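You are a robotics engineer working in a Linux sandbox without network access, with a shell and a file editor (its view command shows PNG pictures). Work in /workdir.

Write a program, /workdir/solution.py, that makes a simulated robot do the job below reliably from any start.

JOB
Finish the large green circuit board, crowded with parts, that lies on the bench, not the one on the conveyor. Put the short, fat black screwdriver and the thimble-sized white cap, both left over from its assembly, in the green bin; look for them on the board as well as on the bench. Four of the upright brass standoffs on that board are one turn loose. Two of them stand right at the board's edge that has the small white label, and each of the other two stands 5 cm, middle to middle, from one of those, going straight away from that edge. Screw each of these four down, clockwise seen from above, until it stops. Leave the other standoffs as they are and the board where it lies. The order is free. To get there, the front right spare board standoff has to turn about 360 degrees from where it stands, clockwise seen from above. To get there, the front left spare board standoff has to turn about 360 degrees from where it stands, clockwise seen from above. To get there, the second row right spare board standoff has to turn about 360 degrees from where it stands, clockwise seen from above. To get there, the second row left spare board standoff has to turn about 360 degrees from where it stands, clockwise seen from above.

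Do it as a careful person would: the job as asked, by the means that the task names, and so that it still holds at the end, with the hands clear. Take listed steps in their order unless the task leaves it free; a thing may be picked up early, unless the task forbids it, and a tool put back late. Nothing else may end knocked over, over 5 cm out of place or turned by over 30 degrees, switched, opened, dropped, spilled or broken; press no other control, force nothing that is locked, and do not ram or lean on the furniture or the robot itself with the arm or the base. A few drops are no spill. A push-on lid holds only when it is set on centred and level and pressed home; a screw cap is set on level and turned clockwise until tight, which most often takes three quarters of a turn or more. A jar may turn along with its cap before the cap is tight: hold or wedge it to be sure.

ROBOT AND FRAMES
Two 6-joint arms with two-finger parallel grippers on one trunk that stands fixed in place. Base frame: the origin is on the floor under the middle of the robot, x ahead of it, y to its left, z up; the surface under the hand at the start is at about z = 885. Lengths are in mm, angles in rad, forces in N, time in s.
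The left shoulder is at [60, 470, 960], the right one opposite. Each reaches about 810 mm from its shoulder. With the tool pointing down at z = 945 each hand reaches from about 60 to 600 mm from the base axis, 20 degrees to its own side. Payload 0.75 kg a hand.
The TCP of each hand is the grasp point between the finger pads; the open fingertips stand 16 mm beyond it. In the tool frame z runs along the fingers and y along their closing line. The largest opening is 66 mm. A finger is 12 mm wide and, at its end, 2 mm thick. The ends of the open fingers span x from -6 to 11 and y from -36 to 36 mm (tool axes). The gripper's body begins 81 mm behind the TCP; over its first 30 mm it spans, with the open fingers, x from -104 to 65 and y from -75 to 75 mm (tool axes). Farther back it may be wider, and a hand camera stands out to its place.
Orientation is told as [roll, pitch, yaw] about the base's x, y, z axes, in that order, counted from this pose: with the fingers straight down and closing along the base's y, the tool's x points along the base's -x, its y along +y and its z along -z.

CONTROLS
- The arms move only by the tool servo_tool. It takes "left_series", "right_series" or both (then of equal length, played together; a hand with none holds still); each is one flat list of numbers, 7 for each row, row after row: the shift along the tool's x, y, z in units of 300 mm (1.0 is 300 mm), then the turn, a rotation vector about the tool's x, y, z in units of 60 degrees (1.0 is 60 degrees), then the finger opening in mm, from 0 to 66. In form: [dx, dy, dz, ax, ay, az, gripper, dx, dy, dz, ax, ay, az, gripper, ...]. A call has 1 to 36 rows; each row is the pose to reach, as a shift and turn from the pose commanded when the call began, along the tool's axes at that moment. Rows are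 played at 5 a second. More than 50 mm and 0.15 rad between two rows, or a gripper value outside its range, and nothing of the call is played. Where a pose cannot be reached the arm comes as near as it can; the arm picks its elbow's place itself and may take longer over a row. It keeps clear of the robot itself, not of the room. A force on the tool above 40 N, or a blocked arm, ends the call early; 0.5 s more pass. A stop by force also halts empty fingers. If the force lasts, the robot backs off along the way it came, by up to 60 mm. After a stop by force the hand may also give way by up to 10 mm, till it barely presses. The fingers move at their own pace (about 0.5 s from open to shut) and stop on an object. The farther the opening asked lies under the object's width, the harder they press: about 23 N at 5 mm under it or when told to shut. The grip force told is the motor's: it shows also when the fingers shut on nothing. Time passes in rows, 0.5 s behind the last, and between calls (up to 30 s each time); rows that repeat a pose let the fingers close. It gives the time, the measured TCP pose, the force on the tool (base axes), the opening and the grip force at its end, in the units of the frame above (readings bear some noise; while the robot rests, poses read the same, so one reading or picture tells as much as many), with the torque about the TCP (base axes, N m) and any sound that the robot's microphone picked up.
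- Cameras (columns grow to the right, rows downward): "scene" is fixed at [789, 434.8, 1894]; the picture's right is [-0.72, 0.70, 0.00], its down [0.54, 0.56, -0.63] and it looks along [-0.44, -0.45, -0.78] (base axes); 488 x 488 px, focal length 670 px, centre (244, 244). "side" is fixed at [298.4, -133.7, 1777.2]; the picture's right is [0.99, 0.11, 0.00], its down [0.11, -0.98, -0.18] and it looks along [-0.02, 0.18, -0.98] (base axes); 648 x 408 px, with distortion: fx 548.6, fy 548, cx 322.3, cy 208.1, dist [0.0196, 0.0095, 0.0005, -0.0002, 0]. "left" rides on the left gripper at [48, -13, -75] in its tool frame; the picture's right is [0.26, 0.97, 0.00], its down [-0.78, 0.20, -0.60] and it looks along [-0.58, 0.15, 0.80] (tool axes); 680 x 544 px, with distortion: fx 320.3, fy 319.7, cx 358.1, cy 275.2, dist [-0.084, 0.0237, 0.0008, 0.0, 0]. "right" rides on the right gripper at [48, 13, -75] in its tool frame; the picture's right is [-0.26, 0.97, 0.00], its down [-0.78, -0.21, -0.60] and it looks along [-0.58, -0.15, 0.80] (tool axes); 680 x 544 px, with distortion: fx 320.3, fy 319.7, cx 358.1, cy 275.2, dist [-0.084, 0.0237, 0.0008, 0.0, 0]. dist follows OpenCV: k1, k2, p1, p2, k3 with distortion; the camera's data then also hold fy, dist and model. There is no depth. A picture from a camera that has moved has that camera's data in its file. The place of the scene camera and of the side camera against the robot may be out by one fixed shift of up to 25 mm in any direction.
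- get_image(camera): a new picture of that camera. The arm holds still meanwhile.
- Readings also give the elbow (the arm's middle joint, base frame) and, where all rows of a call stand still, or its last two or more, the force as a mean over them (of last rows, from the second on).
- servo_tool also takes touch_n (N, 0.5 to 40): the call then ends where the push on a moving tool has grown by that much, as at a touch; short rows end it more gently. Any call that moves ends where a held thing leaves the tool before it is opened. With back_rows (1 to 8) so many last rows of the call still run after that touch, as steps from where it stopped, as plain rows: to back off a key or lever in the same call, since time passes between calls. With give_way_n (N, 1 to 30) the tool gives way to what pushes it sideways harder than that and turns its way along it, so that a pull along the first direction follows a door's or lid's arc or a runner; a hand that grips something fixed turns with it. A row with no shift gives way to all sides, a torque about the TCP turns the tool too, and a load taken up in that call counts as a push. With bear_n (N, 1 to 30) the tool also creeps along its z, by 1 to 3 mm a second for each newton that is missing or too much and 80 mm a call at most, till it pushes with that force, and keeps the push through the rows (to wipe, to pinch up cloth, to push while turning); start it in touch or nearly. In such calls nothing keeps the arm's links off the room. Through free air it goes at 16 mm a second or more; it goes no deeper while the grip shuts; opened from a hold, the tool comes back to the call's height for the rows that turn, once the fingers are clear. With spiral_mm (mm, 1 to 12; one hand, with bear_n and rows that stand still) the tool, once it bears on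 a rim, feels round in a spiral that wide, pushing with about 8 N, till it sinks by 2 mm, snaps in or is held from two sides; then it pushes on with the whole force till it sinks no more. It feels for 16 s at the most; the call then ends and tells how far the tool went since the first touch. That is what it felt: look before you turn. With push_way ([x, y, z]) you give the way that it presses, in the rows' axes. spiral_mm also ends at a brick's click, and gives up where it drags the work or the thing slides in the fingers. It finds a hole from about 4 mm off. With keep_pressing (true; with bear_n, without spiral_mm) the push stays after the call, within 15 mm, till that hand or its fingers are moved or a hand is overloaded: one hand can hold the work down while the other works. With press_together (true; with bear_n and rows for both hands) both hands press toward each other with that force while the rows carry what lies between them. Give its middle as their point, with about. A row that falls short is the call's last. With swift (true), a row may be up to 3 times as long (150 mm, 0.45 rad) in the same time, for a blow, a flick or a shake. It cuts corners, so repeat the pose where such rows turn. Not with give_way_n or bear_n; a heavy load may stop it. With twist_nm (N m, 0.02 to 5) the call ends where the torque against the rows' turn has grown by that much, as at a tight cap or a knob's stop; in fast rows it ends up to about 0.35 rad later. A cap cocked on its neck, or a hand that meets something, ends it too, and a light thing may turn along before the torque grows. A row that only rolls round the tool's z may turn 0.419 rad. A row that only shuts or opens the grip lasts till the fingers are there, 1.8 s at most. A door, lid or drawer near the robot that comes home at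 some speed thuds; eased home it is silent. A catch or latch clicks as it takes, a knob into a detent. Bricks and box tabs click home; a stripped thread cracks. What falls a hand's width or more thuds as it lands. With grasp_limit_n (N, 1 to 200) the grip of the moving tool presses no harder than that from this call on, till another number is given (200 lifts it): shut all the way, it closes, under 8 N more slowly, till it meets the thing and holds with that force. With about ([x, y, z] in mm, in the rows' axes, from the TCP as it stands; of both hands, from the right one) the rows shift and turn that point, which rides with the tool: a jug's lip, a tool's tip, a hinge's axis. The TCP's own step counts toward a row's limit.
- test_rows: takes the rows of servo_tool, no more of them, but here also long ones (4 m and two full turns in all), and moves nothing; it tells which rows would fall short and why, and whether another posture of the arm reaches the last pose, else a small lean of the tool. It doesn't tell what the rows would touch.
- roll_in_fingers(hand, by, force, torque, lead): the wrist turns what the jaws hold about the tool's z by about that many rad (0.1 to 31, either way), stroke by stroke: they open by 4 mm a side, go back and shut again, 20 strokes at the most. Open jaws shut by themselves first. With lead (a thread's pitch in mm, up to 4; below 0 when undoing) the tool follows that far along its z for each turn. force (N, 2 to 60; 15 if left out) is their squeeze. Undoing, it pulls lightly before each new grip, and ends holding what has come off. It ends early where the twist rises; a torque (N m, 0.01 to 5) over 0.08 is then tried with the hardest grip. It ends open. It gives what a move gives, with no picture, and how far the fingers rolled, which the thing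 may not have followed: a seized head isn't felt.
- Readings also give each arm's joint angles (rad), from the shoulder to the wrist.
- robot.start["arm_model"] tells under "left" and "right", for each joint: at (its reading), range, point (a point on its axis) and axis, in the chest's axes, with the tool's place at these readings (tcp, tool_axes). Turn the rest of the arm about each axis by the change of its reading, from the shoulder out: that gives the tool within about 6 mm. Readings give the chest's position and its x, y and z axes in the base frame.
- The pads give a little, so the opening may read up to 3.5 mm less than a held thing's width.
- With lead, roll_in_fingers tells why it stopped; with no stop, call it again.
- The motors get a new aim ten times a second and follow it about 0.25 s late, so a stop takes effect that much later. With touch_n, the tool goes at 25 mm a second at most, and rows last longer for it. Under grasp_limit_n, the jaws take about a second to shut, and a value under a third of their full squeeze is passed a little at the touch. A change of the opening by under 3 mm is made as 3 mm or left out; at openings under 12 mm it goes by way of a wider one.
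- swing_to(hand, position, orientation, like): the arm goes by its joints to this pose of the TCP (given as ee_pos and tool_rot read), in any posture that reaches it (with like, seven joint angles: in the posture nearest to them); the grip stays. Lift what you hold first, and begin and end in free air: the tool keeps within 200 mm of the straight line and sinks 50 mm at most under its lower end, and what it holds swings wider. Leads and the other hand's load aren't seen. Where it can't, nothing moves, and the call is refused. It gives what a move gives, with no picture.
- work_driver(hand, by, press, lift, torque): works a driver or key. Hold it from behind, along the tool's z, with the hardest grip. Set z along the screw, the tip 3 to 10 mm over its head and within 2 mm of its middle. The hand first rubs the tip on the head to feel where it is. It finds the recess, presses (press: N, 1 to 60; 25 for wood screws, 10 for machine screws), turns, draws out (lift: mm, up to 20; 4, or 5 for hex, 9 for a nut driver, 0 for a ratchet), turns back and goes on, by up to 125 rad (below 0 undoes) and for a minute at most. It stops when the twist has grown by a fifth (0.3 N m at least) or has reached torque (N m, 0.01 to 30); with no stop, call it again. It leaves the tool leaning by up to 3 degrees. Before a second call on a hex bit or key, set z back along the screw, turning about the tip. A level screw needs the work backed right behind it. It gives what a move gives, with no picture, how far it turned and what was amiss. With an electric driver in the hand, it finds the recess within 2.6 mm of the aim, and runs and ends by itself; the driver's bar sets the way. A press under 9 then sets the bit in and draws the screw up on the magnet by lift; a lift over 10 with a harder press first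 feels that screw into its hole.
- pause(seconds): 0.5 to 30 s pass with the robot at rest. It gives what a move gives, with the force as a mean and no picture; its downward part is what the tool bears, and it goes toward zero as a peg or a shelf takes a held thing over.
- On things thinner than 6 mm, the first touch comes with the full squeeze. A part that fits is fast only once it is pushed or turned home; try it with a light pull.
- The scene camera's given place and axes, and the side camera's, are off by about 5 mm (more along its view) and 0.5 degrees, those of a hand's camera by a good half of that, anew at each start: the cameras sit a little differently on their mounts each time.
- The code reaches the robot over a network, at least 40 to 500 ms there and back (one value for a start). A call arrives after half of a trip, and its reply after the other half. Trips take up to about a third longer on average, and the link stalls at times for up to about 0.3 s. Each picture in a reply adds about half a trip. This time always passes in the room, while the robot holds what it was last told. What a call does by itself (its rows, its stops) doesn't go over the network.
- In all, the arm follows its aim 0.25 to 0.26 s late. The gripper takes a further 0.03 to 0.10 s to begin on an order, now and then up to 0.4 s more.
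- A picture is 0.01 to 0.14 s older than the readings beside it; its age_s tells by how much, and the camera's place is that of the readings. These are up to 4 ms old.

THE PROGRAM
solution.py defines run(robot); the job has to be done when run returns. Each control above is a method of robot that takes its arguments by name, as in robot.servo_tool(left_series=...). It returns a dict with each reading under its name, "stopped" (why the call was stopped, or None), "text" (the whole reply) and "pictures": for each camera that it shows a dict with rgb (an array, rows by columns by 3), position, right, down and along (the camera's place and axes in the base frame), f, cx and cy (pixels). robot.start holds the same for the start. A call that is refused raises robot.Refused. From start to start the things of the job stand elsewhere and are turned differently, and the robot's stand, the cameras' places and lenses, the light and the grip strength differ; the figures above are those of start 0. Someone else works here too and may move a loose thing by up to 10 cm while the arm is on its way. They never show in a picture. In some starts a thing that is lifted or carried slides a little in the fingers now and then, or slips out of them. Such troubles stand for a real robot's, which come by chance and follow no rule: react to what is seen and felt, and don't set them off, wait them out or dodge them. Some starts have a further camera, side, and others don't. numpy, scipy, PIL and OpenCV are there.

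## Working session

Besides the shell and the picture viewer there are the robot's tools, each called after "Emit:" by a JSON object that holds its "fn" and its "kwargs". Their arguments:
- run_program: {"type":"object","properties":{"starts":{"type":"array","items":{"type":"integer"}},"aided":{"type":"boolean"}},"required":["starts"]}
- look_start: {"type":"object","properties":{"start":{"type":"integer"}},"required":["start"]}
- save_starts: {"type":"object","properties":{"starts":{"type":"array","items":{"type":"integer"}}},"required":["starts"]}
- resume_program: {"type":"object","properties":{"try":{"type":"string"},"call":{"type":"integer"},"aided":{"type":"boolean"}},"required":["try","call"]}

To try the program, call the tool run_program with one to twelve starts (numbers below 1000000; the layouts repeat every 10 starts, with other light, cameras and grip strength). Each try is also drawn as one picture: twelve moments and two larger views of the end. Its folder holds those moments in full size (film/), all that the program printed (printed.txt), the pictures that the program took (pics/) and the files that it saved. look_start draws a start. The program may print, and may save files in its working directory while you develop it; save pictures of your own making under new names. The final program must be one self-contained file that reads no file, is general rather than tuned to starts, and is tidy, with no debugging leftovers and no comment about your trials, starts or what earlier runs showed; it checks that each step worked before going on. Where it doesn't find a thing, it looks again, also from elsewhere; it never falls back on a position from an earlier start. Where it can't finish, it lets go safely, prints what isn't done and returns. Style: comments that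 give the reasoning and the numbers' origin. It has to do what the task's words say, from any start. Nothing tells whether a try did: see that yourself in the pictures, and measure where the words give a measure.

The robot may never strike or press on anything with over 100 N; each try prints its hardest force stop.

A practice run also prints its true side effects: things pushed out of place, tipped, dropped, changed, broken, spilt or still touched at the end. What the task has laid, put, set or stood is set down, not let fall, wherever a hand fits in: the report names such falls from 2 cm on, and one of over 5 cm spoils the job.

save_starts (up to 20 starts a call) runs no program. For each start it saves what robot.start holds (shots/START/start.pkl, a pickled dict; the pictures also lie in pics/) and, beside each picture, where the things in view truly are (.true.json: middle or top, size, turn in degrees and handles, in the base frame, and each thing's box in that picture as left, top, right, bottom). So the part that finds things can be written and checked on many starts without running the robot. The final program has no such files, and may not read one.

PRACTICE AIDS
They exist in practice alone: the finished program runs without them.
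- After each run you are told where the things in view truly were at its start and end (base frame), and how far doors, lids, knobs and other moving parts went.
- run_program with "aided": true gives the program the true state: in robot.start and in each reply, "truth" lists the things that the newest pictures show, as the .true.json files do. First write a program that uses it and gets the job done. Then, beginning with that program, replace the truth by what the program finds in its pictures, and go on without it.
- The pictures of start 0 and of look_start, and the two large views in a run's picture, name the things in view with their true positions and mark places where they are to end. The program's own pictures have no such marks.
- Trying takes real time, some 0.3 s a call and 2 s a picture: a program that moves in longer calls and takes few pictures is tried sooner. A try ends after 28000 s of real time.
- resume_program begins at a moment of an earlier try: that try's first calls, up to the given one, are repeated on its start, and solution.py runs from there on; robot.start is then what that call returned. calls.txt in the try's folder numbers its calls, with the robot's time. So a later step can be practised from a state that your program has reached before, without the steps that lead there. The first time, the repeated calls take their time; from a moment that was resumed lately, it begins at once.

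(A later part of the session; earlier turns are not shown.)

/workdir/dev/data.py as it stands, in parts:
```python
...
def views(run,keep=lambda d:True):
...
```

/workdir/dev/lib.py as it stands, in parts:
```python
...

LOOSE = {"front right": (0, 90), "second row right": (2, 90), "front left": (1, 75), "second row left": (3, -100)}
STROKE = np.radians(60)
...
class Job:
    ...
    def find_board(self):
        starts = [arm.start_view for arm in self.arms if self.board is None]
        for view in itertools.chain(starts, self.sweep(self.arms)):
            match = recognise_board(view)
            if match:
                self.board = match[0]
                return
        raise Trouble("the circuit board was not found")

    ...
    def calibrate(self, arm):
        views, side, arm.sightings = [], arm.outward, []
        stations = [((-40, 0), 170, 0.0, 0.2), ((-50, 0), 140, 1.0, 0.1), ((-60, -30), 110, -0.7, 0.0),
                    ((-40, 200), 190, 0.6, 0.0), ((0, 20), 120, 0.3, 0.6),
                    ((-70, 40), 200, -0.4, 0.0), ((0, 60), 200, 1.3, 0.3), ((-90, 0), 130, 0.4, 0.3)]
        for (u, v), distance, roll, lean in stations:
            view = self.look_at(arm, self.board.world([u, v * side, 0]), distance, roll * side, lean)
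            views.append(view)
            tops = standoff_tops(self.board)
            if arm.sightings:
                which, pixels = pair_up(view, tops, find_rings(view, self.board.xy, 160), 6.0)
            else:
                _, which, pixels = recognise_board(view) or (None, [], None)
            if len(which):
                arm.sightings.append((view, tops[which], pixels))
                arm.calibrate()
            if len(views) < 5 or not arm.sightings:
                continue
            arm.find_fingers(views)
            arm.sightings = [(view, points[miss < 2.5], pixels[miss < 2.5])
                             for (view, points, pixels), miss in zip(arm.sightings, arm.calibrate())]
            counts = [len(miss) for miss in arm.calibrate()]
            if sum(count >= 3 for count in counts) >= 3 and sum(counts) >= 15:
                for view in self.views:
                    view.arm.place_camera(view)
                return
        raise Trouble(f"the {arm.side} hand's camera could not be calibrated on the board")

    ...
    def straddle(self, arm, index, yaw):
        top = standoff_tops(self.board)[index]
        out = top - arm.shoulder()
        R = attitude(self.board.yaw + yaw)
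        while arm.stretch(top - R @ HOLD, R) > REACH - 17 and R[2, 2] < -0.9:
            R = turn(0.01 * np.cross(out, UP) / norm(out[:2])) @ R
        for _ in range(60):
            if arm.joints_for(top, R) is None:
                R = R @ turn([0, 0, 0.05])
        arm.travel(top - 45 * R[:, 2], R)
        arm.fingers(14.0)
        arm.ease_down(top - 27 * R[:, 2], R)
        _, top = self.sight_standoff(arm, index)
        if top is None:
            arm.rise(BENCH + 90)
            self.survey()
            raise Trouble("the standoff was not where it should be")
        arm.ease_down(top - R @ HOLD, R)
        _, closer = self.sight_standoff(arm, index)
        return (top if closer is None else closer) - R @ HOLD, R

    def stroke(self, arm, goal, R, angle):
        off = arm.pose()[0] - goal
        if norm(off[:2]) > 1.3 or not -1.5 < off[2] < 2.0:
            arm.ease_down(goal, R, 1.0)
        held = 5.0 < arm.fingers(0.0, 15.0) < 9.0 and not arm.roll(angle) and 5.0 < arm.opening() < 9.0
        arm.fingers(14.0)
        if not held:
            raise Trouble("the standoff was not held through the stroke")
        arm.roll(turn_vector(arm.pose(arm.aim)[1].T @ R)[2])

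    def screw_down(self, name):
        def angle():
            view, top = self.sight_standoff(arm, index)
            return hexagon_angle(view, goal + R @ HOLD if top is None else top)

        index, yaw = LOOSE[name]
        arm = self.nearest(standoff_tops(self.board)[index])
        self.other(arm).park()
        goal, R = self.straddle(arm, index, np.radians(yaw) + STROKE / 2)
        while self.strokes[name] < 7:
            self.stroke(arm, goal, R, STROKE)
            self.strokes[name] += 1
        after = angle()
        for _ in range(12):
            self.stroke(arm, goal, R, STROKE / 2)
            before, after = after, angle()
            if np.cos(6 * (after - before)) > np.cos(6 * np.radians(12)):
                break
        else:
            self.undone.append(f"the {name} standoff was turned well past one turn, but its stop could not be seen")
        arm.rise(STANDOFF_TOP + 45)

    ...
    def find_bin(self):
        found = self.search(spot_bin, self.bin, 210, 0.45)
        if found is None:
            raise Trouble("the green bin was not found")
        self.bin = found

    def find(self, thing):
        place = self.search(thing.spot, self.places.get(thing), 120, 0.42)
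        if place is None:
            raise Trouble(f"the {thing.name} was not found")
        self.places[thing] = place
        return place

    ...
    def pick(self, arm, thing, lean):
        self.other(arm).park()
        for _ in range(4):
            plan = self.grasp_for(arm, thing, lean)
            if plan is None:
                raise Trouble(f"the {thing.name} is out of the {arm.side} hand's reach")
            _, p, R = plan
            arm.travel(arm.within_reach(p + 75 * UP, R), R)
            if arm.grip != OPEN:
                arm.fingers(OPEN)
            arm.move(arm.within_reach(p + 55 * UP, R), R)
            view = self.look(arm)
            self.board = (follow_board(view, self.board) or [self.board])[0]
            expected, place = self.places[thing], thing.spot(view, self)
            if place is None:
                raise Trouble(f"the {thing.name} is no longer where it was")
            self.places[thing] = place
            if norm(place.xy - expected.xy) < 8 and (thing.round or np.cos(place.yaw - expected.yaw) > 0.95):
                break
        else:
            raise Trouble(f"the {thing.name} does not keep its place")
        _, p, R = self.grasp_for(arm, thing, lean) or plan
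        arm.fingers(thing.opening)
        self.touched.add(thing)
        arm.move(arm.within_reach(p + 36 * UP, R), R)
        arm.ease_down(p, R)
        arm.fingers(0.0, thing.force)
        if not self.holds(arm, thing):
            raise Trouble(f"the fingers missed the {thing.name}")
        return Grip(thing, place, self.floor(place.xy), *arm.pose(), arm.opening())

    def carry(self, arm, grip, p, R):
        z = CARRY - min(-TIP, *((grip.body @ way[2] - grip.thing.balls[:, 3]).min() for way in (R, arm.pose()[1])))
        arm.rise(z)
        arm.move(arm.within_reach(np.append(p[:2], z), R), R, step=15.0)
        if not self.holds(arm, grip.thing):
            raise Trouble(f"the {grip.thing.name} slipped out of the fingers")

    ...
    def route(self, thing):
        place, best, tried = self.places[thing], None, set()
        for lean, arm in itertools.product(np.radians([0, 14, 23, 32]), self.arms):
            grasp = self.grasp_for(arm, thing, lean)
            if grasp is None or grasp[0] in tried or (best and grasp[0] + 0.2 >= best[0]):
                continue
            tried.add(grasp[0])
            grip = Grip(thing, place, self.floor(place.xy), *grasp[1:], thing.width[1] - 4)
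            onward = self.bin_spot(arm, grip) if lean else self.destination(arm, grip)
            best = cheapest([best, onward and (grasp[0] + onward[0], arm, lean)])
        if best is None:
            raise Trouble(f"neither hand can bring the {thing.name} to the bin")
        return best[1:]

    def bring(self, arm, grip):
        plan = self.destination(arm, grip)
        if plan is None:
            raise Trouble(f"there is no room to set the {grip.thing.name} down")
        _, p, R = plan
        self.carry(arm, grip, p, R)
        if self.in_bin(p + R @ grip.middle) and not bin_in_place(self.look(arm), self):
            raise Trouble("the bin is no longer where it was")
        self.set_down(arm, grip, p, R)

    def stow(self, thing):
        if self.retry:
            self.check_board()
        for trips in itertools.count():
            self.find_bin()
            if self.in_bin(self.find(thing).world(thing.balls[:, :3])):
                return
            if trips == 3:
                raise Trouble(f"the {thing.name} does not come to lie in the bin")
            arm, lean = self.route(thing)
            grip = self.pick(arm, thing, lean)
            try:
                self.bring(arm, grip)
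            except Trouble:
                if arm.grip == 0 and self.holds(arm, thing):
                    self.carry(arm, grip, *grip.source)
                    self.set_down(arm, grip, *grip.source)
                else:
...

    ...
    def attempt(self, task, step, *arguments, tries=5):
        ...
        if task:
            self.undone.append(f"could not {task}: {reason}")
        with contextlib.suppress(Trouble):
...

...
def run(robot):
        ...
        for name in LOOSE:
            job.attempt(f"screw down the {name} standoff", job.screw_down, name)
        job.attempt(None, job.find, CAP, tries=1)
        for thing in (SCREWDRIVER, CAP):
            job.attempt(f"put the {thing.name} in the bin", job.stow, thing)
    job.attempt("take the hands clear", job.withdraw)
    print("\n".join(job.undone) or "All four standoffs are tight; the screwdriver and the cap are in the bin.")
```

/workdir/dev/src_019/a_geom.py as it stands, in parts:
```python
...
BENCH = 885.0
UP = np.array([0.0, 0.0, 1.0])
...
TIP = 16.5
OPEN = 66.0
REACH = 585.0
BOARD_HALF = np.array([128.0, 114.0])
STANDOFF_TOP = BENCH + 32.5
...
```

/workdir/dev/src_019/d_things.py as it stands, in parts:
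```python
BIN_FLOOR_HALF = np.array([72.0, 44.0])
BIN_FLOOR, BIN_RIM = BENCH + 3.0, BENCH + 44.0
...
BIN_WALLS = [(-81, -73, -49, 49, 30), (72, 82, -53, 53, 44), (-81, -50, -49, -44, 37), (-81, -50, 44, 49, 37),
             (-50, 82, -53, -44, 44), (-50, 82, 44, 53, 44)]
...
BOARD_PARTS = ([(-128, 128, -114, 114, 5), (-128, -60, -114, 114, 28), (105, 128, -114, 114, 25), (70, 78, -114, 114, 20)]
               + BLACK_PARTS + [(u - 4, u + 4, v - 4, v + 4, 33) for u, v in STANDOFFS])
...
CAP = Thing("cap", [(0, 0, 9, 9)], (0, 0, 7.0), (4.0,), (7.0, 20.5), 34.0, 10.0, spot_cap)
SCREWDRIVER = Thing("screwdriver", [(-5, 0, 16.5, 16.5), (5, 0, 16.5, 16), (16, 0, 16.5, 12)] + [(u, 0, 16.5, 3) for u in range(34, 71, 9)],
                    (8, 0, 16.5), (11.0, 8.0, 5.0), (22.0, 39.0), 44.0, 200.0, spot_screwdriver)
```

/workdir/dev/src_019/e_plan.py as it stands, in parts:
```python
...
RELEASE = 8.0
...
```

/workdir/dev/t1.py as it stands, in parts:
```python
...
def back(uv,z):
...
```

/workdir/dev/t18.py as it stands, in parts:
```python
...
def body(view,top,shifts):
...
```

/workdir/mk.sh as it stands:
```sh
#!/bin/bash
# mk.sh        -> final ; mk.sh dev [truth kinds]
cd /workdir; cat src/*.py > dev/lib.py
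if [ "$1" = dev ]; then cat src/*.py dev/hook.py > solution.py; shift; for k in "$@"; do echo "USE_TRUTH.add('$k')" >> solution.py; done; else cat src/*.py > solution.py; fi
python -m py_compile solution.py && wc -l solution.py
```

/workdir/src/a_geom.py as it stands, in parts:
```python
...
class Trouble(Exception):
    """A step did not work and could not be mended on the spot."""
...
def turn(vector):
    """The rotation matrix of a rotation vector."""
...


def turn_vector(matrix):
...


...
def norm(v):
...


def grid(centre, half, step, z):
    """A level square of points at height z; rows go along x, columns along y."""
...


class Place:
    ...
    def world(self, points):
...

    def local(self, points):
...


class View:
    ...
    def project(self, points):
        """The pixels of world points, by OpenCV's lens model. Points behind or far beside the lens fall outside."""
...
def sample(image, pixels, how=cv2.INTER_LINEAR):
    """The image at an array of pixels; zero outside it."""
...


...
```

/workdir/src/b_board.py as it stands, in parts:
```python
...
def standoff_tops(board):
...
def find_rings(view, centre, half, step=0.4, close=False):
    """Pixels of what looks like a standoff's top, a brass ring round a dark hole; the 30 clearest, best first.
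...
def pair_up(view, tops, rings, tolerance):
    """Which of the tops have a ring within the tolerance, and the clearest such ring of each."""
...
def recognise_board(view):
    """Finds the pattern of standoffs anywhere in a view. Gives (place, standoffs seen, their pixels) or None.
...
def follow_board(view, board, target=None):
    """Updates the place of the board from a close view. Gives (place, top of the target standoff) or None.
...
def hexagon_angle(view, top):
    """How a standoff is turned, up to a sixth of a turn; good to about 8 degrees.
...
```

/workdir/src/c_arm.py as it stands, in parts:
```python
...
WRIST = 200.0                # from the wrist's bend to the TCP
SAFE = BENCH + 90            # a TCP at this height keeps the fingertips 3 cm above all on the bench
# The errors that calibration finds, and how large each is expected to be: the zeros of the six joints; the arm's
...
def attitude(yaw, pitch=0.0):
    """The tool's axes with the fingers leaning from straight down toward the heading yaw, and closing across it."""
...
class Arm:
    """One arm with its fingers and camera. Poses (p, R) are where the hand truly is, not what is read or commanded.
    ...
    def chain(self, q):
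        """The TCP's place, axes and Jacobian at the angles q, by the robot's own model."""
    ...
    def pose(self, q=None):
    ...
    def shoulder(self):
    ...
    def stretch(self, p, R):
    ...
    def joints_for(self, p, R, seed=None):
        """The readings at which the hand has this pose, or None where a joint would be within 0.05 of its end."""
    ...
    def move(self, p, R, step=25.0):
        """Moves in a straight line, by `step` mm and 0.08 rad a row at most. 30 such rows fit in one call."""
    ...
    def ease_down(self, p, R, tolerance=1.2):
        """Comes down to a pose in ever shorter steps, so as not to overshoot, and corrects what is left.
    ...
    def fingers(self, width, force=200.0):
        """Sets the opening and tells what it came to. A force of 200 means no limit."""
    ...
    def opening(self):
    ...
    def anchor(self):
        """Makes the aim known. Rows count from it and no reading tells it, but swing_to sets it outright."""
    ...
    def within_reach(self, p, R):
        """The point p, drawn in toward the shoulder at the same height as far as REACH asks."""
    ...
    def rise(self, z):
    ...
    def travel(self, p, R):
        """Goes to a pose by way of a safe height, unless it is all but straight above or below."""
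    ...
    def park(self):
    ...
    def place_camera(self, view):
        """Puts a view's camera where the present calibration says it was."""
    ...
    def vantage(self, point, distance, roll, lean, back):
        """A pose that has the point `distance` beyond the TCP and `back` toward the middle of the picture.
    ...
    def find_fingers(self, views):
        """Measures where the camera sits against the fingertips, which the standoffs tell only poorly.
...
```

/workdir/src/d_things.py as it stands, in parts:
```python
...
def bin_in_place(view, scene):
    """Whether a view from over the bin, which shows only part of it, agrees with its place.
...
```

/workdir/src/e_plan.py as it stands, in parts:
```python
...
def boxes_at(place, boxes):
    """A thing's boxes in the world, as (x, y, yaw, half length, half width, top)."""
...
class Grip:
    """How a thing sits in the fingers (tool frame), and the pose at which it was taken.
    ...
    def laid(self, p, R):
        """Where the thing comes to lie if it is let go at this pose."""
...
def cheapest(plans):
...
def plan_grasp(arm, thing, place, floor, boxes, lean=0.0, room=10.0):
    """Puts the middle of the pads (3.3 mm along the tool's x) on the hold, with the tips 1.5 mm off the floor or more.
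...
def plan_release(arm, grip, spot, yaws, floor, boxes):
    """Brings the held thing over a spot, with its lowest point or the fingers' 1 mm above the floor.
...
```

View /workdir/start0/pics/000_scene.png

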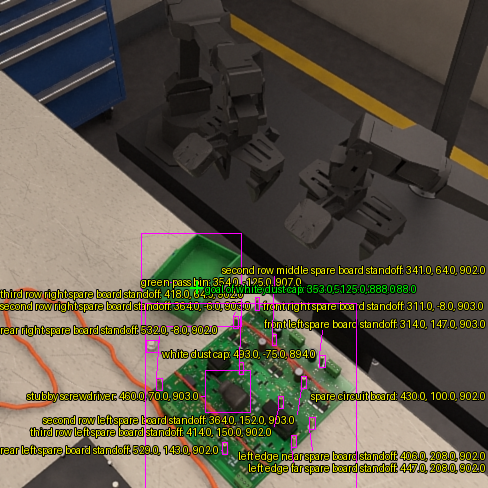

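```bash
cd /workdir && sed -i 's/# a TCP at this height keeps the fingertips 3 cm above all on the bench/# a TCP this high keeps the fingertips 3 cm above the bin, the tallest thing about/' src/c_arm.py && cat > src/f_job.py <<'E'


# ========================================================================================================== the job

# Each loose standoff, and the hand's heading on the board (degrees) amid a stroke. These headings keep the sweep of
# the fingers farthest from the parts beside it.
LOOSE = {"front right": (0, 90), "second row right": (2, 90), "front left": (1, 75), "second row left": (3, -100)}
STROKE = np.radians(60)  # a sixth of a turn, so that the fingers find the flats of the hexagon again
# Where a standoff's top is held (tool frame): 5.5 mm deep, which keeps the fingertips above the parts round it.
HOLD = np.array([1.2, 0.0, 11.0])
CARRY = BIN_RIM + 12.0   # things are carried just clear of the bin's rim, so that one that slips does not fall far
RELAY = 0.8              # the cost of the extra release and grasp when a thing goes from hand to hand by the bench


class Job:
    """What is known of the bench, and the steps of the job. One arm works at a time while the other is parked."""

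    def __init__(self, robot):
        self.arms = Arm(robot, "left"), Arm(robot, "right")
        self.board = self.bin = None
        self.places, self.views, self.strokes = {}, [], dict.fromkeys(LOOSE, 0)
        self.touched, self.retry, self.undone = set(), 0, []

    # ---- looking

    def nearest(self, point):
        return min(self.arms, key=lambda arm: norm(point[:2] - arm.shoulder()[:2]))

    def other(self, arm):
        return self.arms[1 - self.arms.index(arm)]

    def look_at(self, arm, point, distance, roll=0.0, lean=0.0, back=0.0):
        """Takes a picture with the fingers wide open. A step that is done over gets its pictures from a new angle."""
        self.other(arm).park()
        roll += 0.25 * self.retry * (-1) ** self.retry
        arm.travel(*arm.vantage(np.append(point[:2], BENCH + 20), distance, roll, lean, back))
        if arm.grip != OPEN:
            arm.fingers(OPEN)
        self.views.append(arm.look())
        return self.views[-1]

    def sweep(self, arms):
        """Overlapping views of all the bench that the arms reach; then all again, closer and turned."""
        for roll, distance in ((0.0, 230), (0.9, 170)):
            for arm in arms:
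                for x, y in ((330, 220), (330, 60), (470, 80), (470, 250), (360, 400)):
                    yield self.look_at(arm, np.array([x, y * arm.outward]), distance, roll * arm.outward)

    def find_board(self):
        first = [arm.start_view for arm in self.arms if self.board is None]
        for view in itertools.chain(first, self.sweep(self.arms)):
            match = recognise_board(view)
            if match:
                self.board = match[0]
                return
        raise Trouble("the circuit board was not found")

    def check_board(self):
        """Looks for the board afresh, in case it has moved by more than follow_board can tell."""
        view = self.look_at(self.nearest(self.board.xy), self.board.xy, 200, back=35)
        match = recognise_board(view)
        if match:
            self.board = (follow_board(view, match[0]) or match)[0]

    def calibrate(self, arm):
        """Calibrates an arm and its camera on the standoffs.

        The stations (spot on the board, distance, roll, lean) differ so that each joint moves and its error shows.
        Five do as a rule; more are added until three views with 15 standoffs in all agree, to match the 15 unknowns.
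        """
        views, side, arm.sightings = [], arm.outward, []
        stations = [((-40, 0), 170, 0.0, 0.2), ((-50, 0), 140, 1.0, 0.1), ((-60, -30), 110, -0.7, 0.0),
                    ((-40, 200), 190, 0.6, 0.0), ((0, 20), 120, 0.3, 0.6),
                    ((-70, 40), 200, -0.4, 0.0), ((0, 60), 200, 1.3, 0.3), ((-90, 0), 130, 0.4, 0.3)]
        for (u, v), distance, roll, lean in stations:
            view = self.look_at(arm, self.board.world([u, v * side, 0]), distance, roll * side, lean)
            views.append(view)
            tops = standoff_tops(self.board)
            if arm.sightings:
                which, pixels = pair_up(view, tops, find_rings(view, self.board.xy, 160), 6.0)
            else:
                _, which, pixels = recognise_board(view) or (None, [], None)
            if len(which):
                arm.sightings.append((view, tops[which], pixels))
                arm.calibrate()
            if len(views) < 5 or not arm.sightings:
                continue
            arm.find_fingers(views)
            arm.sightings = [(view, points[miss < 2.5], pixels[miss < 2.5])
                             for (view, points, pixels), miss in zip(arm.sightings, arm.calibrate())]
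            counts = [len(miss) for miss in arm.calibrate()]
            if sum(count >= 3 for count in counts) >= 3 and sum(counts) >= 15:
                for view in self.views:
                    view.arm.place_camera(view)
                return
        raise Trouble(f"the {arm.side} hand's camera could not be calibrated on the board")

    def survey(self):
        for arm in self.arms:
            arm.anchor()
        self.find_board()
        for arm in self.arms:
            self.calibrate(arm)

    # ---- standoffs

    def sight_standoff(self, arm, index):
        """A new view, and the standoff's top by it, or None."""
        view = arm.look()
        self.board, top = follow_board(view, self.board, index) or (self.board, None)
        return view, top

    def straddle(self, arm, index, yaw):
        """Sets the open fingers round a standoff, aimed from 1 cm above it. Gives the pose for the strokes.

        Opened to 14 mm they pass its corners with 3 mm to spare and stay inside the parts round it.
        """
        top = standoff_tops(self.board)[index]
        out = top - arm.shoulder()
        R = attitude(self.board.yaw + yaw)
        # At the end of its reach the hand leans outward a little, and the heading yields to the wrist's range.
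        while arm.stretch(top - R @ HOLD, R) > REACH - 17 and R[2, 2] < -0.9:
            R = turn(0.01 * np.cross(out, UP) / norm(out[:2])) @ R
        for _ in range(60):
            if arm.joints_for(top, R) is None:
                R = R @ turn([0, 0, 0.05])
        arm.travel(top - 45 * R[:, 2], R)
        arm.fingers(14.0)
        arm.ease_down(top - 27 * R[:, 2], R)
        _, top = self.sight_standoff(arm, index)
        if top is None:
            arm.rise(SAFE)
            self.survey()
            raise Trouble("the standoff was not where it should be")
        arm.ease_down(top - R @ HOLD, R)
        _, closer = self.sight_standoff(arm, index)
        return (top if closer is None else closer) - R @ HOLD, R

    def stroke(self, arm, goal, R, angle):
        """Grips, turns clockwise, lets go and turns back. The opening tells that the 6 to 7 mm of brass were held.

        The board lies loose, and the hard grip that roll_in_fingers ends with would spin it. 15 N turn a loose
        standoff easily, but ride over the corners of a tight one.
        """
        off = arm.pose()[0] - goal
        if norm(off[:2]) > 1.3 or not -1.5 < off[2] < 2.0:
            arm.ease_down(goal, R, 1.0)
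        held = 5.0 < arm.fingers(0.0, 15.0) < 9.0 and not arm.roll(angle) and 5.0 < arm.opening() < 9.0
        arm.fingers(14.0)
        if not held:
            raise Trouble("the standoff was not held through the stroke")
        arm.roll(turn_vector(arm.pose(arm.aim)[1].T @ R)[2])

    def screw_down(self, name):
        """Turns a standoff until it stops. The joints' friction hides that twist, so the camera has to tell.

        Seven strokes make the turn, with one to spare for what is lost in taking hold. After each of them the hexagon
        looks as before, so half strokes follow: they change it by 30 degrees while it still turns. Under 12 is a stop.
        """
        def angle():
            view, top = self.sight_standoff(arm, index)
            return hexagon_angle(view, goal + R @ HOLD if top is None else top)

        index, yaw = LOOSE[name]
        arm = self.nearest(standoff_tops(self.board)[index])
        self.other(arm).park()
        goal, R = self.straddle(arm, index, np.radians(yaw) + STROKE / 2)
        while self.strokes[name] < 7:
            self.stroke(arm, goal, R, STROKE)
            self.strokes[name] += 1
        after = angle()
        for _ in range(12):
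            self.stroke(arm, goal, R, STROKE / 2)
            before, after = after, angle()
            if np.cos(6 * (after - before)) > np.cos(6 * np.radians(12)):
                break
        else:
            self.undone.append(f"the {name} standoff was turned well past one turn, but its stop could not be seen")
        arm.rise(STANDOFF_TOP + 45)

    # ---- finding loose things

    def floor(self, point):
        """The height of what a thing lies on there: the bin's floor, the 2 mm thick board or the bench."""
        point = np.append(point[:2], 0)
        if self.in_bin(point):
            return BIN_FLOOR
        return BENCH + (2.0 if np.all(np.abs(self.board.local(point)[:2]) < BOARD_HALF) else 0.0)

    def reachable(self, points):
        """740 mm is REACH and what the steepest lean adds to it."""
        return np.min([norm(points[..., :2] - arm.shoulder()[:2]) for arm in self.arms], 0) < 740

    def in_bin(self, points):
        return self.bin is not None and bool(np.all(np.abs(self.bin.local(points)[..., :2]) < BIN_FLOOR_HALF + 3))

    def obstacles(self, but):
        boxes = boxes_at(self.board, BOARD_PARTS) + boxes_at(self.bin, BIN_WALLS)
        for thing, place in self.places.items():
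            if thing is not but:
                boxes += boxes_at(place, thing.boxes())
        return boxes

    def search(self, spot, last, distance, sure):
        """Where a thing is now, or None. Only a new, close view of it that scores over `sure` counts.

        Leads come from its last place, from a wide view round that (someone may have moved it by 10 cm), from the
        views at hand, and at last from a sweep of the bench. Each place gets two looks, from different angles.
        """
        def look(xy, distance, roll):
            arm = self.nearest(xy)
            return spot(self.look_at(arm, xy, distance, roll * arm.outward, back=0.35 * (distance - 100)), self)

        def leads():
            if last is not None:
                yield last
                yield look(last.xy, 230, 0.5)
            seen = [found for found in (spot(view, self) for view in self.views[-16:]) if found]
            yield from sorted(seen, key=lambda found: -found.score)
            for view in self.sweep(self.arms[::-1]):
                yield spot(view, self)

        tried = []
        for lead in leads():
            while lead:
                visits = sum(norm(lead.xy - xy) < 25 for xy in tried)
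                if visits > 1:
                    break
                tried.append(lead.xy)
                lead = look(lead.xy, distance, 0.8 * visits)
                # Far off the middle of the view the place is poor: it is then only a lead for the next look.
                if lead and lead.score > sure and norm(lead.xy - tried[-1]) < 40:
                    return lead
        return None

    def find_bin(self):
        """From 210 mm the whole bin fits in the picture."""
        found = self.search(spot_bin, self.bin, 210, 0.45)
        if found is None:
            raise Trouble("the green bin was not found")
        self.bin = found

    def find(self, thing):
        place = self.search(thing.spot, self.places.get(thing), 120, 0.42)
        if place is None:
            raise Trouble(f"the {thing.name} was not found")
        self.places[thing] = place
        return place

    # ---- choosing the way to the bin

    def grasp_for(self, arm, thing, lean):
        place = self.places[thing]
        return plan_grasp(arm, thing, place, self.floor(place.xy), self.obstacles(thing), lean)

    def bin_spot(self, arm, grip):
        """The cap may go anywhere on the bin's floor. The screwdriver goes lengthwise, toward one end to leave room."""
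        if grip.thing.round:
            spots, yaws = itertools.product(range(-52, 53, 8), range(-24, 25, 12)), np.arange(0, 360, 30)
        else:
            spots, yaws = [(-17, 0), (17, 0)], np.add.outer([0, 180], [0, -12, 12, -24, 24]).ravel()
        boxes, yaws = self.obstacles(grip.thing), self.bin.yaw + np.radians(yaws)
        return cheapest(plan_release(arm, grip, self.bin.world([u, v, 0]), yaws, BIN_FLOOR, boxes) for u, v in spots)

    def free_bench(self, points):
        """Which points some view has shown as bare bench, bright and colourless: not cord, floor or conveyor."""
        free = np.zeros(points.shape[:2], bool)
        for view in self.views:
            colour = sample(view.image, view.project(points))
            free |= (colour.min(2) > 0.6) & (colour.min(2) > 0.82 * colour.max(2))
        return free

    def relay_spot(self, giver, taker, grip):
        """A release on the bare bench from where the other hand can take the thing on, or None.

        A spot needs 28 mm of room for handle and fingers. The 80 that are least beyond 540 mm, which an upright hand
        reaches with ease, are planned in full. The taker has to lean less than the giver, as it must go on to the bin.
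        """
        thing, boxes = grip.thing, self.obstacles(grip.thing)
        step = 4.0
        points = grid([400, 0], 300, step, BENCH)
        room = step * cv2.distanceTransform(self.free_bench(points).astype(np.uint8), cv2.DIST_L2, 3)
        options = []
        for spot in points[::3, ::3][room[::3, ::3] > 28]:
            far = [norm((spot - arm.shoulder())[:2]) for arm in (giver, taker)]
            if far[0] < 705 and far[1] < 650:
                options.append((max(far[0] - 540, 0) + max(far[1] - 540, 0), spot))
        best = None
        for _, spot in sorted(options, key=lambda option: option[0])[:80]:
            out = spot - giver.shoulder()
            for yaw in np.arctan2(out[1], out[0]) + np.radians([0, -25, 25, -50, 50]):
                plan = plan_release(giver, grip, spot, [yaw], BENCH, boxes)
                if plan is None or (best and plan[0] + RELAY >= best[0]):
                    continue
                cost, p, R = plan
                place = grip.laid(p, R)
                # A thing may roll or shift as it is let go, so 25 mm of room round it are worth having.
                cells = np.round((place.world(thing.balls[:, :3])[:, :2] - points[0, 0, :2]) / step).astype(int)
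                margin = (room[tuple(np.clip(cells, 0, len(room) - 1).T)] - thing.balls[:, 3]).min()
                take = plan_grasp(taker, thing, place, BENCH, boxes, room=25.0) if margin > 8 else None
                if take:
                    best = cheapest([best, (cost + RELAY + take[0] + 0.02 * max(25 - margin, 0), p, R)])
        return best

    def destination(self, arm, grip):
        """Where to set a held thing down: in the bin, or for the other hand if that one gets there more easily."""
        plan = self.bin_spot(arm, grip)
        if arm is self.nearest(self.bin.xy) or (plan and plan[0] < RELAY):
            return plan
        return cheapest([plan, self.relay_spot(arm, self.other(arm), grip)])

    def route(self, thing):
        """The arm, and the least lean for its grasp, that make grasp and release together cheapest.

        A thing has to be set down much as it was taken, so a bin that asks for a leaning hand asks for a leaning grasp.
        """
        place, best, tried = self.places[thing], None, set()
        for lean, arm in itertools.product(np.radians([0, 14, 23, 32]), self.arms):
            grasp = self.grasp_for(arm, thing, lean)
            # Planning a release is slow; it is skipped where a gain of 0.2 is out of the question.
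            if grasp is None or grasp[0] in tried or (best and grasp[0] + 0.2 >= best[0]):
                continue
            tried.add(grasp[0])
            grip = Grip(thing, place, self.floor(place.xy), *grasp[1:], thing.width[1] - 4)
            onward = self.bin_spot(arm, grip) if lean else self.destination(arm, grip)
            best = cheapest([best, onward and (grasp[0] + onward[0], arm, lean)])
        if best is None:
            raise Trouble(f"neither hand can bring the {thing.name} to the bin")
        return best[1:]

    # ---- moving loose things

    def holds(self, arm, thing):
        return thing.width[0] < arm.opening() < thing.width[1]

    def pick(self, arm, thing, lean):
        """Takes hold of a thing, aimed by a last view from 55 mm above the grasp.

        In that posture the errors of camera and fingers are the same and cancel. If the thing shows up more than
        8 mm or 18 degrees from where it was expected, the view is taken again from above its new place.
        """
        self.other(arm).park()
        for _ in range(4):
            plan = self.grasp_for(arm, thing, lean)
            if plan is None:
                raise Trouble(f"the {thing.name} is out of the {arm.side} hand's reach")
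            _, p, R = plan
            arm.travel(arm.within_reach(p + 75 * UP, R), R)
            if arm.grip != OPEN:
                arm.fingers(OPEN)
            arm.move(arm.within_reach(p + 55 * UP, R), R)
            view = arm.look()
            self.board = (follow_board(view, self.board) or [self.board])[0]
            expected, place = self.places[thing], thing.spot(view, self)
            if place is None:
                raise Trouble(f"the {thing.name} is no longer where it was")
            self.places[thing] = place
            if norm(place.xy - expected.xy) < 8 and (thing.round or np.cos(place.yaw - expected.yaw) > 0.95):
                break
        else:
            raise Trouble(f"the {thing.name} does not keep its place")
        _, p, R = self.grasp_for(arm, thing, lean) or plan
        arm.fingers(thing.opening)
        self.touched.add(thing)
        arm.move(arm.within_reach(p + 36 * UP, R), R)
        arm.ease_down(p, R)
        arm.fingers(0.0, thing.force)
        if not self.holds(arm, thing):
            raise Trouble(f"the fingers missed the {thing.name}")
        return Grip(thing, place, self.floor(place.xy), *arm.pose(), arm.opening())

    def carry(self, arm, grip, p, R):
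        """Brings a held thing over a pose, with its lowest point at CARRY whichever way the hand is turned."""
        z = CARRY - min(-TIP, *((grip.body @ way[2] - grip.thing.balls[:, 3]).min() for way in (R, arm.pose()[1])))
        arm.rise(z)
        arm.move(arm.within_reach(np.append(p[:2], z), R), R, step=15.0)
        if not self.holds(arm, grip.thing):
            raise Trouble(f"the {grip.thing.name} slipped out of the fingers")

    def set_down(self, arm, grip, p, R):
        self.places[grip.thing] = grip.laid(p, R)
        arm.ease_down(p, R, 2.0)
        arm.fingers(min(arm.opening() + RELEASE, OPEN))
        arm.rise(BIN_RIM + 35)

    def bring(self, arm, grip):
        plan = self.destination(arm, grip)
        if plan is None:
            raise Trouble(f"there is no room to set the {grip.thing.name} down")
        _, p, R = plan
        self.carry(arm, grip, p, R)
        if self.in_bin(p + R @ grip.middle) and not bin_in_place(arm.look(), self):
            raise Trouble("the bin is no longer where it was")
        self.set_down(arm, grip, p, R)

    def stow(self, thing):
        """Moves a thing until new views show all of it in the bin. With a relay that takes two trips; three may go."""
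        if self.retry:
            self.check_board()
        for trips in itertools.count():
            self.find_bin()
            if self.in_bin(self.find(thing).world(thing.balls[:, :3])):
                return
            if trips == 3:
                raise Trouble(f"the {thing.name} does not come to lie in the bin")
            arm, lean = self.route(thing)
            grip = self.pick(arm, thing, lean)
            try:
                self.bring(arm, grip)
            except Trouble:
                # What is still held goes back to where it came from. What was lost is first sought under the hand.
                if arm.grip == 0 and self.holds(arm, thing):
                    self.carry(arm, grip, *grip.source)
                    self.set_down(arm, grip, *grip.source)
                else:
                    self.places[thing] = grip.laid(*arm.pose())
                raise

    # ---- recovering

    def let_go(self):
        """Opens shut fingers, lifts the hands off the work, and anchors an arm whose move was stopped."""
        for arm in self.arms:
            if arm.grip == 0:
                arm.fingers(min(arm.opening() + RELEASE, OPEN))
            arm.rise(BIN_RIM + 35)
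            if arm.adrift:
                arm.park()
                arm.anchor()

    def withdraw(self):
        for arm in self.arms:
            arm.park()

    def attempt(self, task, step, *arguments, tries=5):
        """Repeats a step until it works, letting go in between. A step with no task named may fail unreported.

        A fit that breaks down on an odd picture is trouble like any other: the next picture may be better.
        """
        for self.retry in range(tries):
            try:
                if self.retry:
                    print(f"Trying again to {task}, as {reason}.")
                    self.let_go()
                step(*arguments)
                return True
            except (Trouble, ValueError, cv2.error) as trouble:
                reason = trouble
        if task:
            self.undone.append(f"could not {task}: {reason}")
        with contextlib.suppress(Trouble):
            self.let_go()
        return False


def run(robot):
    job = Job(robot)
    if job.attempt("survey the bench", job.survey):
        for name in LOOSE:
            job.attempt(f"screw down the {name} standoff", job.screw_down, name)
        # The screwdriver goes first, as it needs most of the bin; the cap is sought beforehand so as not to be hit.
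        job.attempt(None, job.find, CAP, tries=1)
        for thing in (SCREWDRIVER, CAP):
            job.attempt(f"put the {thing.name} in the bin", job.stow, thing)
    job.attempt("take the hands clear", job.withdraw)
    for item in job.undone:
        print(f"Not done: {item}.")
    if not job.undone:
        print("All four standoffs are screwed down; the screwdriver and the cap are in the bin.")
E
./mk.sh; awk 'length>120{print FILENAME": "FNR": "length}' src/*.py
python - <<'E'
import ast,glob,difflib
def dump(files):
    t=ast.parse(''.join(open(f).read() for f in files))
    for n in ast.walk(t):
        if isinstance(n,(ast.Module,ast.FunctionDef,ast.ClassDef)) and n.body and isinstance(n.body[0],ast.Expr) and isinstance(getattr(n.body[0],'value',None),ast.Constant):
            n.body=n.body[1:] or [ast.Pass()]
    return ast.unparse(t).splitlines()
a=dump(sorted(glob.glob('dev/src_019/*.py'))); b=dump(sorted(glob.glob('src/*.py')))
for l in difflib.unified_diff(a,b,lineterm='',n=0):
    if not l.startswith('@@'): print(l[:210])
E
```

```text
1557 solution.py
--- 
+++ 
-        self.rgb = picture['rgb'].astype(np.float32)
-        pixels = self.rgb[::4, ::4].reshape(-1, 3)
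+        rgb = picture['rgb'].astype(np.float32)
+        pixels = rgb[::4, ::4].reshape(-1, 3)
-        self.image = self.rgb / np.maximum(np.median(pale if len(pale) else pixels, 0), 1.0)
+        self.image = rgb / np.maximum(np.median(pale if len(pale) else pixels, 0), 1.0)
+
+    def middle(self, z):
+        return self.on_plane([[self.K[0, 2], 170]], z)[0]
-def align(view, points, pixels, angle, shift):
+def align(view, points, pixels):
-        return np.r_[(view.project(points) - pixels).ravel() / 0.4, x[:3] / angle, x[3:] / shift]
-    return misfit(least_squares(misfit, np.zeros(6), x_scale=[0.01] * 3 + [1.0] * 3, loss='soft_l1').x)
+        return np.r_[(view.project(points) - pixels).ravel() / 0.4, x[:3] / 0.06, x[3:] / 30.0]
+    misfit(least_squares(misfit, np.zeros(6), x_scale=[0.01] * 3 + [1.0] * 3, loss='soft_l1').x)
-    rings = find_rings(view, view.on_plane([[view.K[0, 2], 170]], STANDOFF_TOP)[0], 280, 0.5)
+    rings = find_rings(view, view.middle(STANDOFF_TOP), 280, 0.5)
-    k, l = np.array(list(itertools.permutations(range(len(model)), 2))).T
-    factor = (seen[j] - seen[i])[:, None] / (model[l] - model[k])
+    k, m = np.array(list(itertools.permutations(range(len(model)), 2))).T
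+    factor = (seen[j] - seen[i])[:, None] / (model[m] - model[k])
-            align(view, tops[which], pixels, 0.06, 30.0)
+            align(view, tops[which], pixels)
+SAFE = BENCH + 90
-
-def attitude(yaw, pitch=0.0, bank=0.0):
-    return turn(UP * yaw) @ turn([bank, 0, 0]) @ turn([0, -pitch, 0]) @ DOWN
+
+def attitude(yaw, pitch=0.0):
+    return turn(UP * yaw) @ turn([0, -pitch, 0]) @ DOWN
-        self.outward = np.sign(self.pivots[1, 1])
+        self.outward = np.sign(self.pivots[SHOULDER, 1])
-        return self.pivots[1] + self.errors[6:9]
+        return self.pivots[SHOULDER] + self.errors[6:9]
-    def move(self, p, R=None, step=25.0):
+    def move(self, p, R, step=25.0):
-        p, R = (np.asarray(p, float), start_R if R is None else R)
-        return self.pivots[1] + [200, -130 * self.outward, 130]
+        return self.pivots[SHOULDER] + [200, -130 * self.outward, 130]
-            self.rise(BENCH + 90)
-            if p[2] < BENCH + 87:
-                self.move(self.within_reach(np.append(p[:2], BENCH + 90), R), R)
+            self.rise(SAFE)
+            if p[2] < SAFE - 3:
+                self.move(self.within_reach(np.append(p[:2], SAFE), R), R)
-        for lean in np.arange(lean, 1.05, 0.05):
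-            R = attitude(bearing, lean) @ turn([0, 0, -roll])
+        for pitch in np.arange(lean, 1.05, 0.05):
+            R = attitude(bearing, pitch) @ turn([0, 0, -roll])
-BOARD_PARTS = [(-128, 128, -114, 114, 5), (-128, -60, -114, 114, 28), (105, 128, -114, 114, 25), (70, 78, -114, 114, 20)] + BLACK_PARTS + [(u - 4, u + 4, v - 4, v + 4, 33) for u, v in STANDOFFS]
-HANDLE = [(-19.5, 10.0), (-17, 15.0), (-11, 17.8), (-1, 18.0), (8, 16.8), (18, 13.2), (22, 12.8), (25, 13.5), (28, 13.0), (28, 3.0), (73, 3.0)]
+BOARD_PARTS = [(-128, 128, -114, 114, 5), (-128, -60, -114, 114, 28), (105, 128, -114, 114, 25), (70, 78, -114, 114, 20), *BLACK_PARTS, *[(u - 4, u + 4, v - 4, v + 4, 33) for u, v in STANDOFFS]]
+PROFILE = [(-19.5, 10.0), (-17, 15.0), (-11, 17.8), (-1, 18.0), (8, 16.8), (18, 13.2), (22, 12.8), (25, 13.5), (28, 13.0), (28, 3.0), (73, 3.0)]
-        self.high, self.low = (self.colour.max(2), self.colour.min(2))
-        self.grey = (self.high - self.low < 0.06 + 0.14 * self.high) | (self.low > 0.85)
-        self.white = np.where(self.grey, self.high, self.low)
+        self.high, low = (self.colour.max(2), self.colour.min(2))
+        self.grey = (self.high - low < 0.06 + 0.14 * self.high) | (low > 0.85)
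+        self.white = np.where(self.grey, self.high, low)
-            cv2.fillConvexPoly(canvas, cv2.convexHull(np.int32(np.round(16 * self.cells(solid)[:, ::-1]))), 1, shift=4)
+            outline = cv2.convexHull(np.int32(np.round(16 * self.cells(solid)[:, ::-1])))
+            cv2.fillConvexPoly(canvas, outline, 1, shift=4)
-    return Patch(view, view.on_plane([[view.K[0, 2], 170]], z)[0], min(1.2 * (view.c[2] - z), 330), step, z)
+    return Patch(view, view.middle(z), min(1.2 * (view.c[2] - z), 330), step, z)
-    return max((place for place in places if place and place.score > least), key=lambda place: place.score, default=None)
+    return max((place for place in places if place.score > least), key=lambda place: place.score, default=None)
-    rings = [circle(radius)[:, ::-1] + [u, 0, z] for u, radius in HANDLE]
+    rings = [circle(radius)[:, ::-1] + [u, 0, z] for u, radius in PROFILE]
+def match_drawing(patch, drawing, shape, top, margin):
+    drawing = cv2.GaussianBlur(drawing, (0, 0), 1.5)
+    near, core = (cv2.dilate(shape, disc(margin)), np.float32(cv2.erode(shape, disc(2))))
+    likeness = np.nan_to_num(cv2.matchTemplate(patch.white, drawing, cv2.TM_CCOEFF_NORMED, mask=near), posinf=0.0)
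+    misfit = cv2.matchTemplate(patch.white * patch.grey / top, drawing, cv2.TM_SQDIFF, mask=core) / core.sum()
+    score = likeness - 10 * misfit
+    cell = np.unravel_index(score.argmax(), score.shape)
+    return Place(patch.points[tuple(np.add(cell, len(drawing) // 2))], 0.0, score[cell])
+
-    near, core = (cv2.dilate(shape, disc(6)), np.float32(cv2.erode(shape, disc(2))))
-    ground = min(np.median(frame.white[near == 0]) / top, 0.95)
-    model = ground * (1 - 0.4 * cv2.GaussianBlur(np.float32(drum(9, 0, 0)), (0, 0), 6))
+    ground = min(np.median(frame.white[cv2.dilate(shape, disc(6)) == 0]) / top, 0.95)
+    drawing = ground * (1 - 0.4 * cv2.GaussianBlur(np.float32(drum(9, 0, 0)), (0, 0), 6))
-    for radius, low, high, shade in ((9, 0, 11, side), (9, 11, 11, shoulder), (4.7, 11, 18, 0.62), (4.7, 18, 18, 1.0)):
-        model[drum(radius, low, high) > 0] = shade
-    model = cv2.GaussianBlur(model, (0, 0), 1.5)
-    likeness = np.nan_to_num(cv2.matchTemplate(patch.white, model, cv2.TM_CCOEFF_NORMED, mask=near), posinf=0.0)
-    misfit = cv2.matchTemplate(patch.white * patch.grey / top, model, cv2.TM_SQDIFF, mask=core) / core.sum()
-    score = likeness - 10 * misfit
-    cell = np.unravel_index(score.argmax(), score.shape)
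-    return Place(grid(point, 4, 0.5, 0)[cell], 0.0, score[cell])
+    for *part, shade in ((9, 0, 11, side), (9, 11, 11, shoulder), (4.7, 11, 18, 0.62), (4.7, 18, 18, 1.0)):
+        drawing[drum(*part) > 0] = shade
+    return match_drawing(patch, drawing, shape, top, 6)
-    return best_of((match_upright_cap(view, point, scene.floor(point)) for point in patch.peaks(contrast, 0.07, 6, 30)), 0.6)
+    points = patch.peaks(contrast, 0.07, 6, 30)
+    return best_of((match_upright_cap(view, point, scene.floor(point)) for point in points), 0.6)
-    near, core = (cv2.dilate(shape, disc(8)), np.float32(cv2.erode(shape, disc(2))))
-    ground = min(np.median(frame.white[near == 0]) / top, 0.95)
+    ground = min(np.median(frame.white[cv2.dilate(shape, disc(8)) == 0]) / top, 0.95)
-    model = ground * (1 - 0.5 * cv2.GaussianBlur(np.float32(footprint), (0, 0), 8))
+    drawing = ground * (1 - 0.5 * cv2.GaussianBlur(np.float32(footprint), (0, 0), 8))
-    model[cells] = light[order, 0] * (side + (1 - side) * np.maximum(normals[order, 2], -0.3))
-    model = cv2.GaussianBlur(model, (0, 0), 1.5)
-    likeness = np.nan_to_num(cv2.matchTemplate(patch.white, model, cv2.TM_CCOEFF_NORMED, mask=near), posinf=0.0)
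-    misfit = cv2.matchTemplate(patch.white * patch.grey / top, model, cv2.TM_SQDIFF, mask=core) / core.sum()
-    score = likeness - 10 * misfit
-    cell = np.unravel_index(score.argmax(), score.shape)
-    return Place(grid(point, 10, 0.5, 0)[cell], 0.0, score[cell])
+    drawing[cells] = light[order, 0] * (side + (1 - side) * np.maximum(normals[order, 2], -0.3))
+    return match_drawing(patch, drawing, shape, top, 8)
-    def __init__(self, name, balls, hold, bites, width, opening, force, spot):
-        self.name, self.balls, self.hold, self.bites = (name, np.array(balls, float), np.array(hold, float), bites)
-        self.width, self.opening, self.force, self.spot = (width, opening, force, spot)
+    def __init__(self, name, spot, balls, hold, bites, width, opening, force):
+        self.name, self.spot, self.balls, self.hold = (name, spot, np.array(balls, float), np.array(hold, float))
+        self.bites, self.width, self.opening, self.force = (bites, width, opening, force)
-CAP = Thing('cap', [(0, 0, 9, 9)], (0, 0, 7.0), (4.0,), (7.0, 20.5), 34.0, 10.0, spot_cap)
-SCREWDRIVER = Thing('screwdriver', [(-5, 0, 16.5, 16.5), (5, 0, 16.5, 16), (16, 0, 16.5, 12)] + [(u, 0, 16.5, 3) for u in range(34, 71, 9)], (8, 0, 16.5), (11.0, 8.0, 5.0), (22.0, 39.0), 44.0, 200.0, spot_scre
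+CAP = Thing('cap', spot_cap, balls=[(0, 0, 9, 9)], hold=(0, 0, 7.0), bites=(4.0,), width=(7.0, 20.5), opening=34.0, force=10.0)
+SCREWDRIVER = Thing('screwdriver', spot_screwdriver, balls=[(-5, 0, HANDLE_AXIS, 16.5), (5, 0, HANDLE_AXIS, 16), (16, 0, HANDLE_AXIS, 12), *[(u, 0, HANDLE_AXIS, 3) for u in range(34, 71, 9)]], hold=(8, 0, HAND
+PITCHES = np.radians(np.arange(0, 43, 3))
+BANKS = np.radians([0, -4, 4, -9, 9, -14, 14])
+RELEASE = 8.0
-PITCHES = np.radians(np.arange(0, 43, 3))
-BANKS = np.radians([0, -4, 4, -9, 9, -14, 14])
-RELEASE = 8.0
-        self.left, self.right = self.arms = (Arm(robot, 'left'), Arm(robot, 'right'))
+        self.arms = (Arm(robot, 'left'), Arm(robot, 'right'))
-        return self.left if arm is self.right else self.right
-
-    def look(self, arm):
-        return arm.look()
+        return self.arms[1 - self.arms.index(arm)]
-        self.views.append(self.look(arm))
+        self.views.append(arm.look())
-        starts = [arm.start_view for arm in self.arms if self.board is None]
-        for view in itertools.chain(starts, self.sweep(self.arms)):
+        first = [arm.start_view for arm in self.arms if self.board is None]
+        for view in itertools.chain(first, self.sweep(self.arms)):
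-        view = self.look(arm)
+        view = arm.look()
-            arm.rise(BENCH + 90)
+            arm.rise(SAFE)
-        def look(xy, distance, roll=0.0):
+        def look(xy, distance, roll):
-    def holds(self, arm, thing):
-        return thing.width[0] < arm.opening() < thing.width[1]
-
-    def pick(self, arm, thing, lean):
-        self.other(arm).park()
-        for _ in range(4):
-            plan = self.grasp_for(arm, thing, lean)
-            if plan is None:
-                raise Trouble(f"the {thing.name} is out of the {arm.side} hand's reach")
-            _, p, R = plan
-            arm.travel(arm.within_reach(p + 75 * UP, R), R)
-            if arm.grip != OPEN:
-                arm.fingers(OPEN)
-            arm.move(arm.within_reach(p + 55 * UP, R), R)
-            view = self.look(arm)
-            self.board = (follow_board(view, self.board) or [self.board])[0]
-            expected, place = (self.places[thing], thing.spot(view, self))
-            if place is None:
-                raise Trouble(f'the {thing.name} is no longer where it was')
-            self.places[thing] = place
-            if norm(place.xy - expected.xy) < 8 and (thing.round or np.cos(place.yaw - expected.yaw) > 0.95):
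-                break
-        else:
-            raise Trouble(f'the {thing.name} does not keep its place')
-        _, p, R = self.grasp_for(arm, thing, lean) or plan
-        arm.fingers(thing.opening)
-        self.touched.add(thing)
-        arm.move(arm.within_reach(p + 36 * UP, R), R)
-        arm.ease_down(p, R)
-        arm.fingers(0.0, thing.force)
-        if not self.holds(arm, thing):
-            raise Trouble(f'the fingers missed the {thing.name}')
-        return Grip(thing, place, self.floor(place.xy), *arm.pose(), arm.opening())
-
-    def carry(self, arm, grip, p, R):
-        z = CARRY - min(-TIP, *((grip.body @ way[2] - grip.thing.balls[:, 3]).min() for way in (R, arm.pose()[1])))
-        arm.rise(z)
-        arm.move(arm.within_reach(np.append(p[:2], z), R), R, step=15.0)
-        if not self.holds(arm, grip.thing):
-            raise Trouble(f'the {grip.thing.name} slipped out of the fingers')
-
-    def set_down(self, arm, grip, p, R):
-        self.places[grip.thing] = grip.laid(p, R)
-        arm.ease_down(p, R, 2.0)
-        arm.fingers(min(arm.opening() + RELEASE, OPEN))
-        arm.rise(BIN_RIM + 35)
-
-        step, points = (4.0, grid([400, 0], 300, 4.0, BENCH))
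+        step = 4.0
+        points = grid([400, 0], 300, step, BENCH)
-                    cost += RELAY + take[0] + 0.02 * max(25 - margin, 0)
-                    if best is None or cost < best[0]:
-                        best = (cost, p, R)
+                    best = cheapest([best, (cost + RELAY + take[0] + 0.02 * max(25 - margin, 0), p, R)])
+    def holds(self, arm, thing):
+        return thing.width[0] < arm.opening() < thing.width[1]
+
+    def pick(self, arm, thing, lean):
+        self.other(arm).park()
+        for _ in range(4):
+            plan = self.grasp_for(arm, thing, lean)
+            if plan is None:
+                raise Trouble(f"the {thing.name} is out of the {arm.side} hand's reach")
+            _, p, R = plan
+            arm.travel(arm.within_reach(p + 75 * UP, R), R)
+            if arm.grip != OPEN:
+                arm.fingers(OPEN)
+            arm.move(arm.within_reach(p + 55 * UP, R), R)
+            view = arm.look()
+            self.board = (follow_board(view, self.board) or [self.board])[0]
+            expected, place = (self.places[thing], thing.spot(view, self))
+            if place is None:
+                raise Trouble(f'the {thing.name} is no longer where it was')
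+            self.places[thing] = place
+            if norm(place.xy - expected.xy) < 8 and (thing.round or np.cos(place.yaw - expected.yaw) > 0.95):
+                break
+        else:
+            raise Trouble(f'the {thing.name} does not keep its place')
+        _, p, R = self.grasp_for(arm, thing, lean) or plan
+        arm.fingers(thing.opening)
+        self.touched.add(thing)
+        arm.move(arm.within_reach(p + 36 * UP, R), R)
+        arm.ease_down(p, R)
+        arm.fingers(0.0, thing.force)
+        if not self.holds(arm, thing):
+            raise Trouble(f'the fingers missed the {thing.name}')
+        return Grip(thing, place, self.floor(place.xy), *arm.pose(), arm.opening())
+
+    def carry(self, arm, grip, p, R):
+        z = CARRY - min(-TIP, *((grip.body @ way[2] - grip.thing.balls[:, 3]).min() for way in (R, arm.pose()[1])))
+        arm.rise(z)
+        arm.move(arm.within_reach(np.append(p[:2], z), R), R, step=15.0)
+        if not self.holds(arm, grip.thing):
+            raise Trouble(f'the {grip.thing.name} slipped out of the fingers')
+
+    def set_down(self, arm, grip, p, R):
+        self.places[grip.thing] = grip.laid(p, R)
+        arm.ease_down(p, R, 2.0)
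+        arm.fingers(min(arm.opening() + RELEASE, OPEN))
+        arm.rise(BIN_RIM + 35)
+
-        if self.in_bin(p + R @ grip.middle) and (not bin_in_place(self.look(arm), self)):
+        if self.in_bin(p + R @ grip.middle) and (not bin_in_place(arm.look(), self)):
+                    print(f'Trying again to {task}, as {reason}.')
-            except Trouble as trouble:
+            except (Trouble, ValueError, cv2.error) as trouble:
-                self.noted(trouble)
-    def noted(self, trouble):
-        print('   TROUBLE', trouble)
-
-    if job.attempt('begin the job', job.survey):
+    if job.attempt('survey the bench', job.survey):
-    print('\n'.join(job.undone) or 'All four standoffs are tight; the screwdriver and the cap are in the bin.')
+    for item in job.undone:
+        print(f'Not done: {item}.')
+    if not job.undone:
+        print('All four standoffs are screwed down; the screwdriver and the cap are in the bin.')
```

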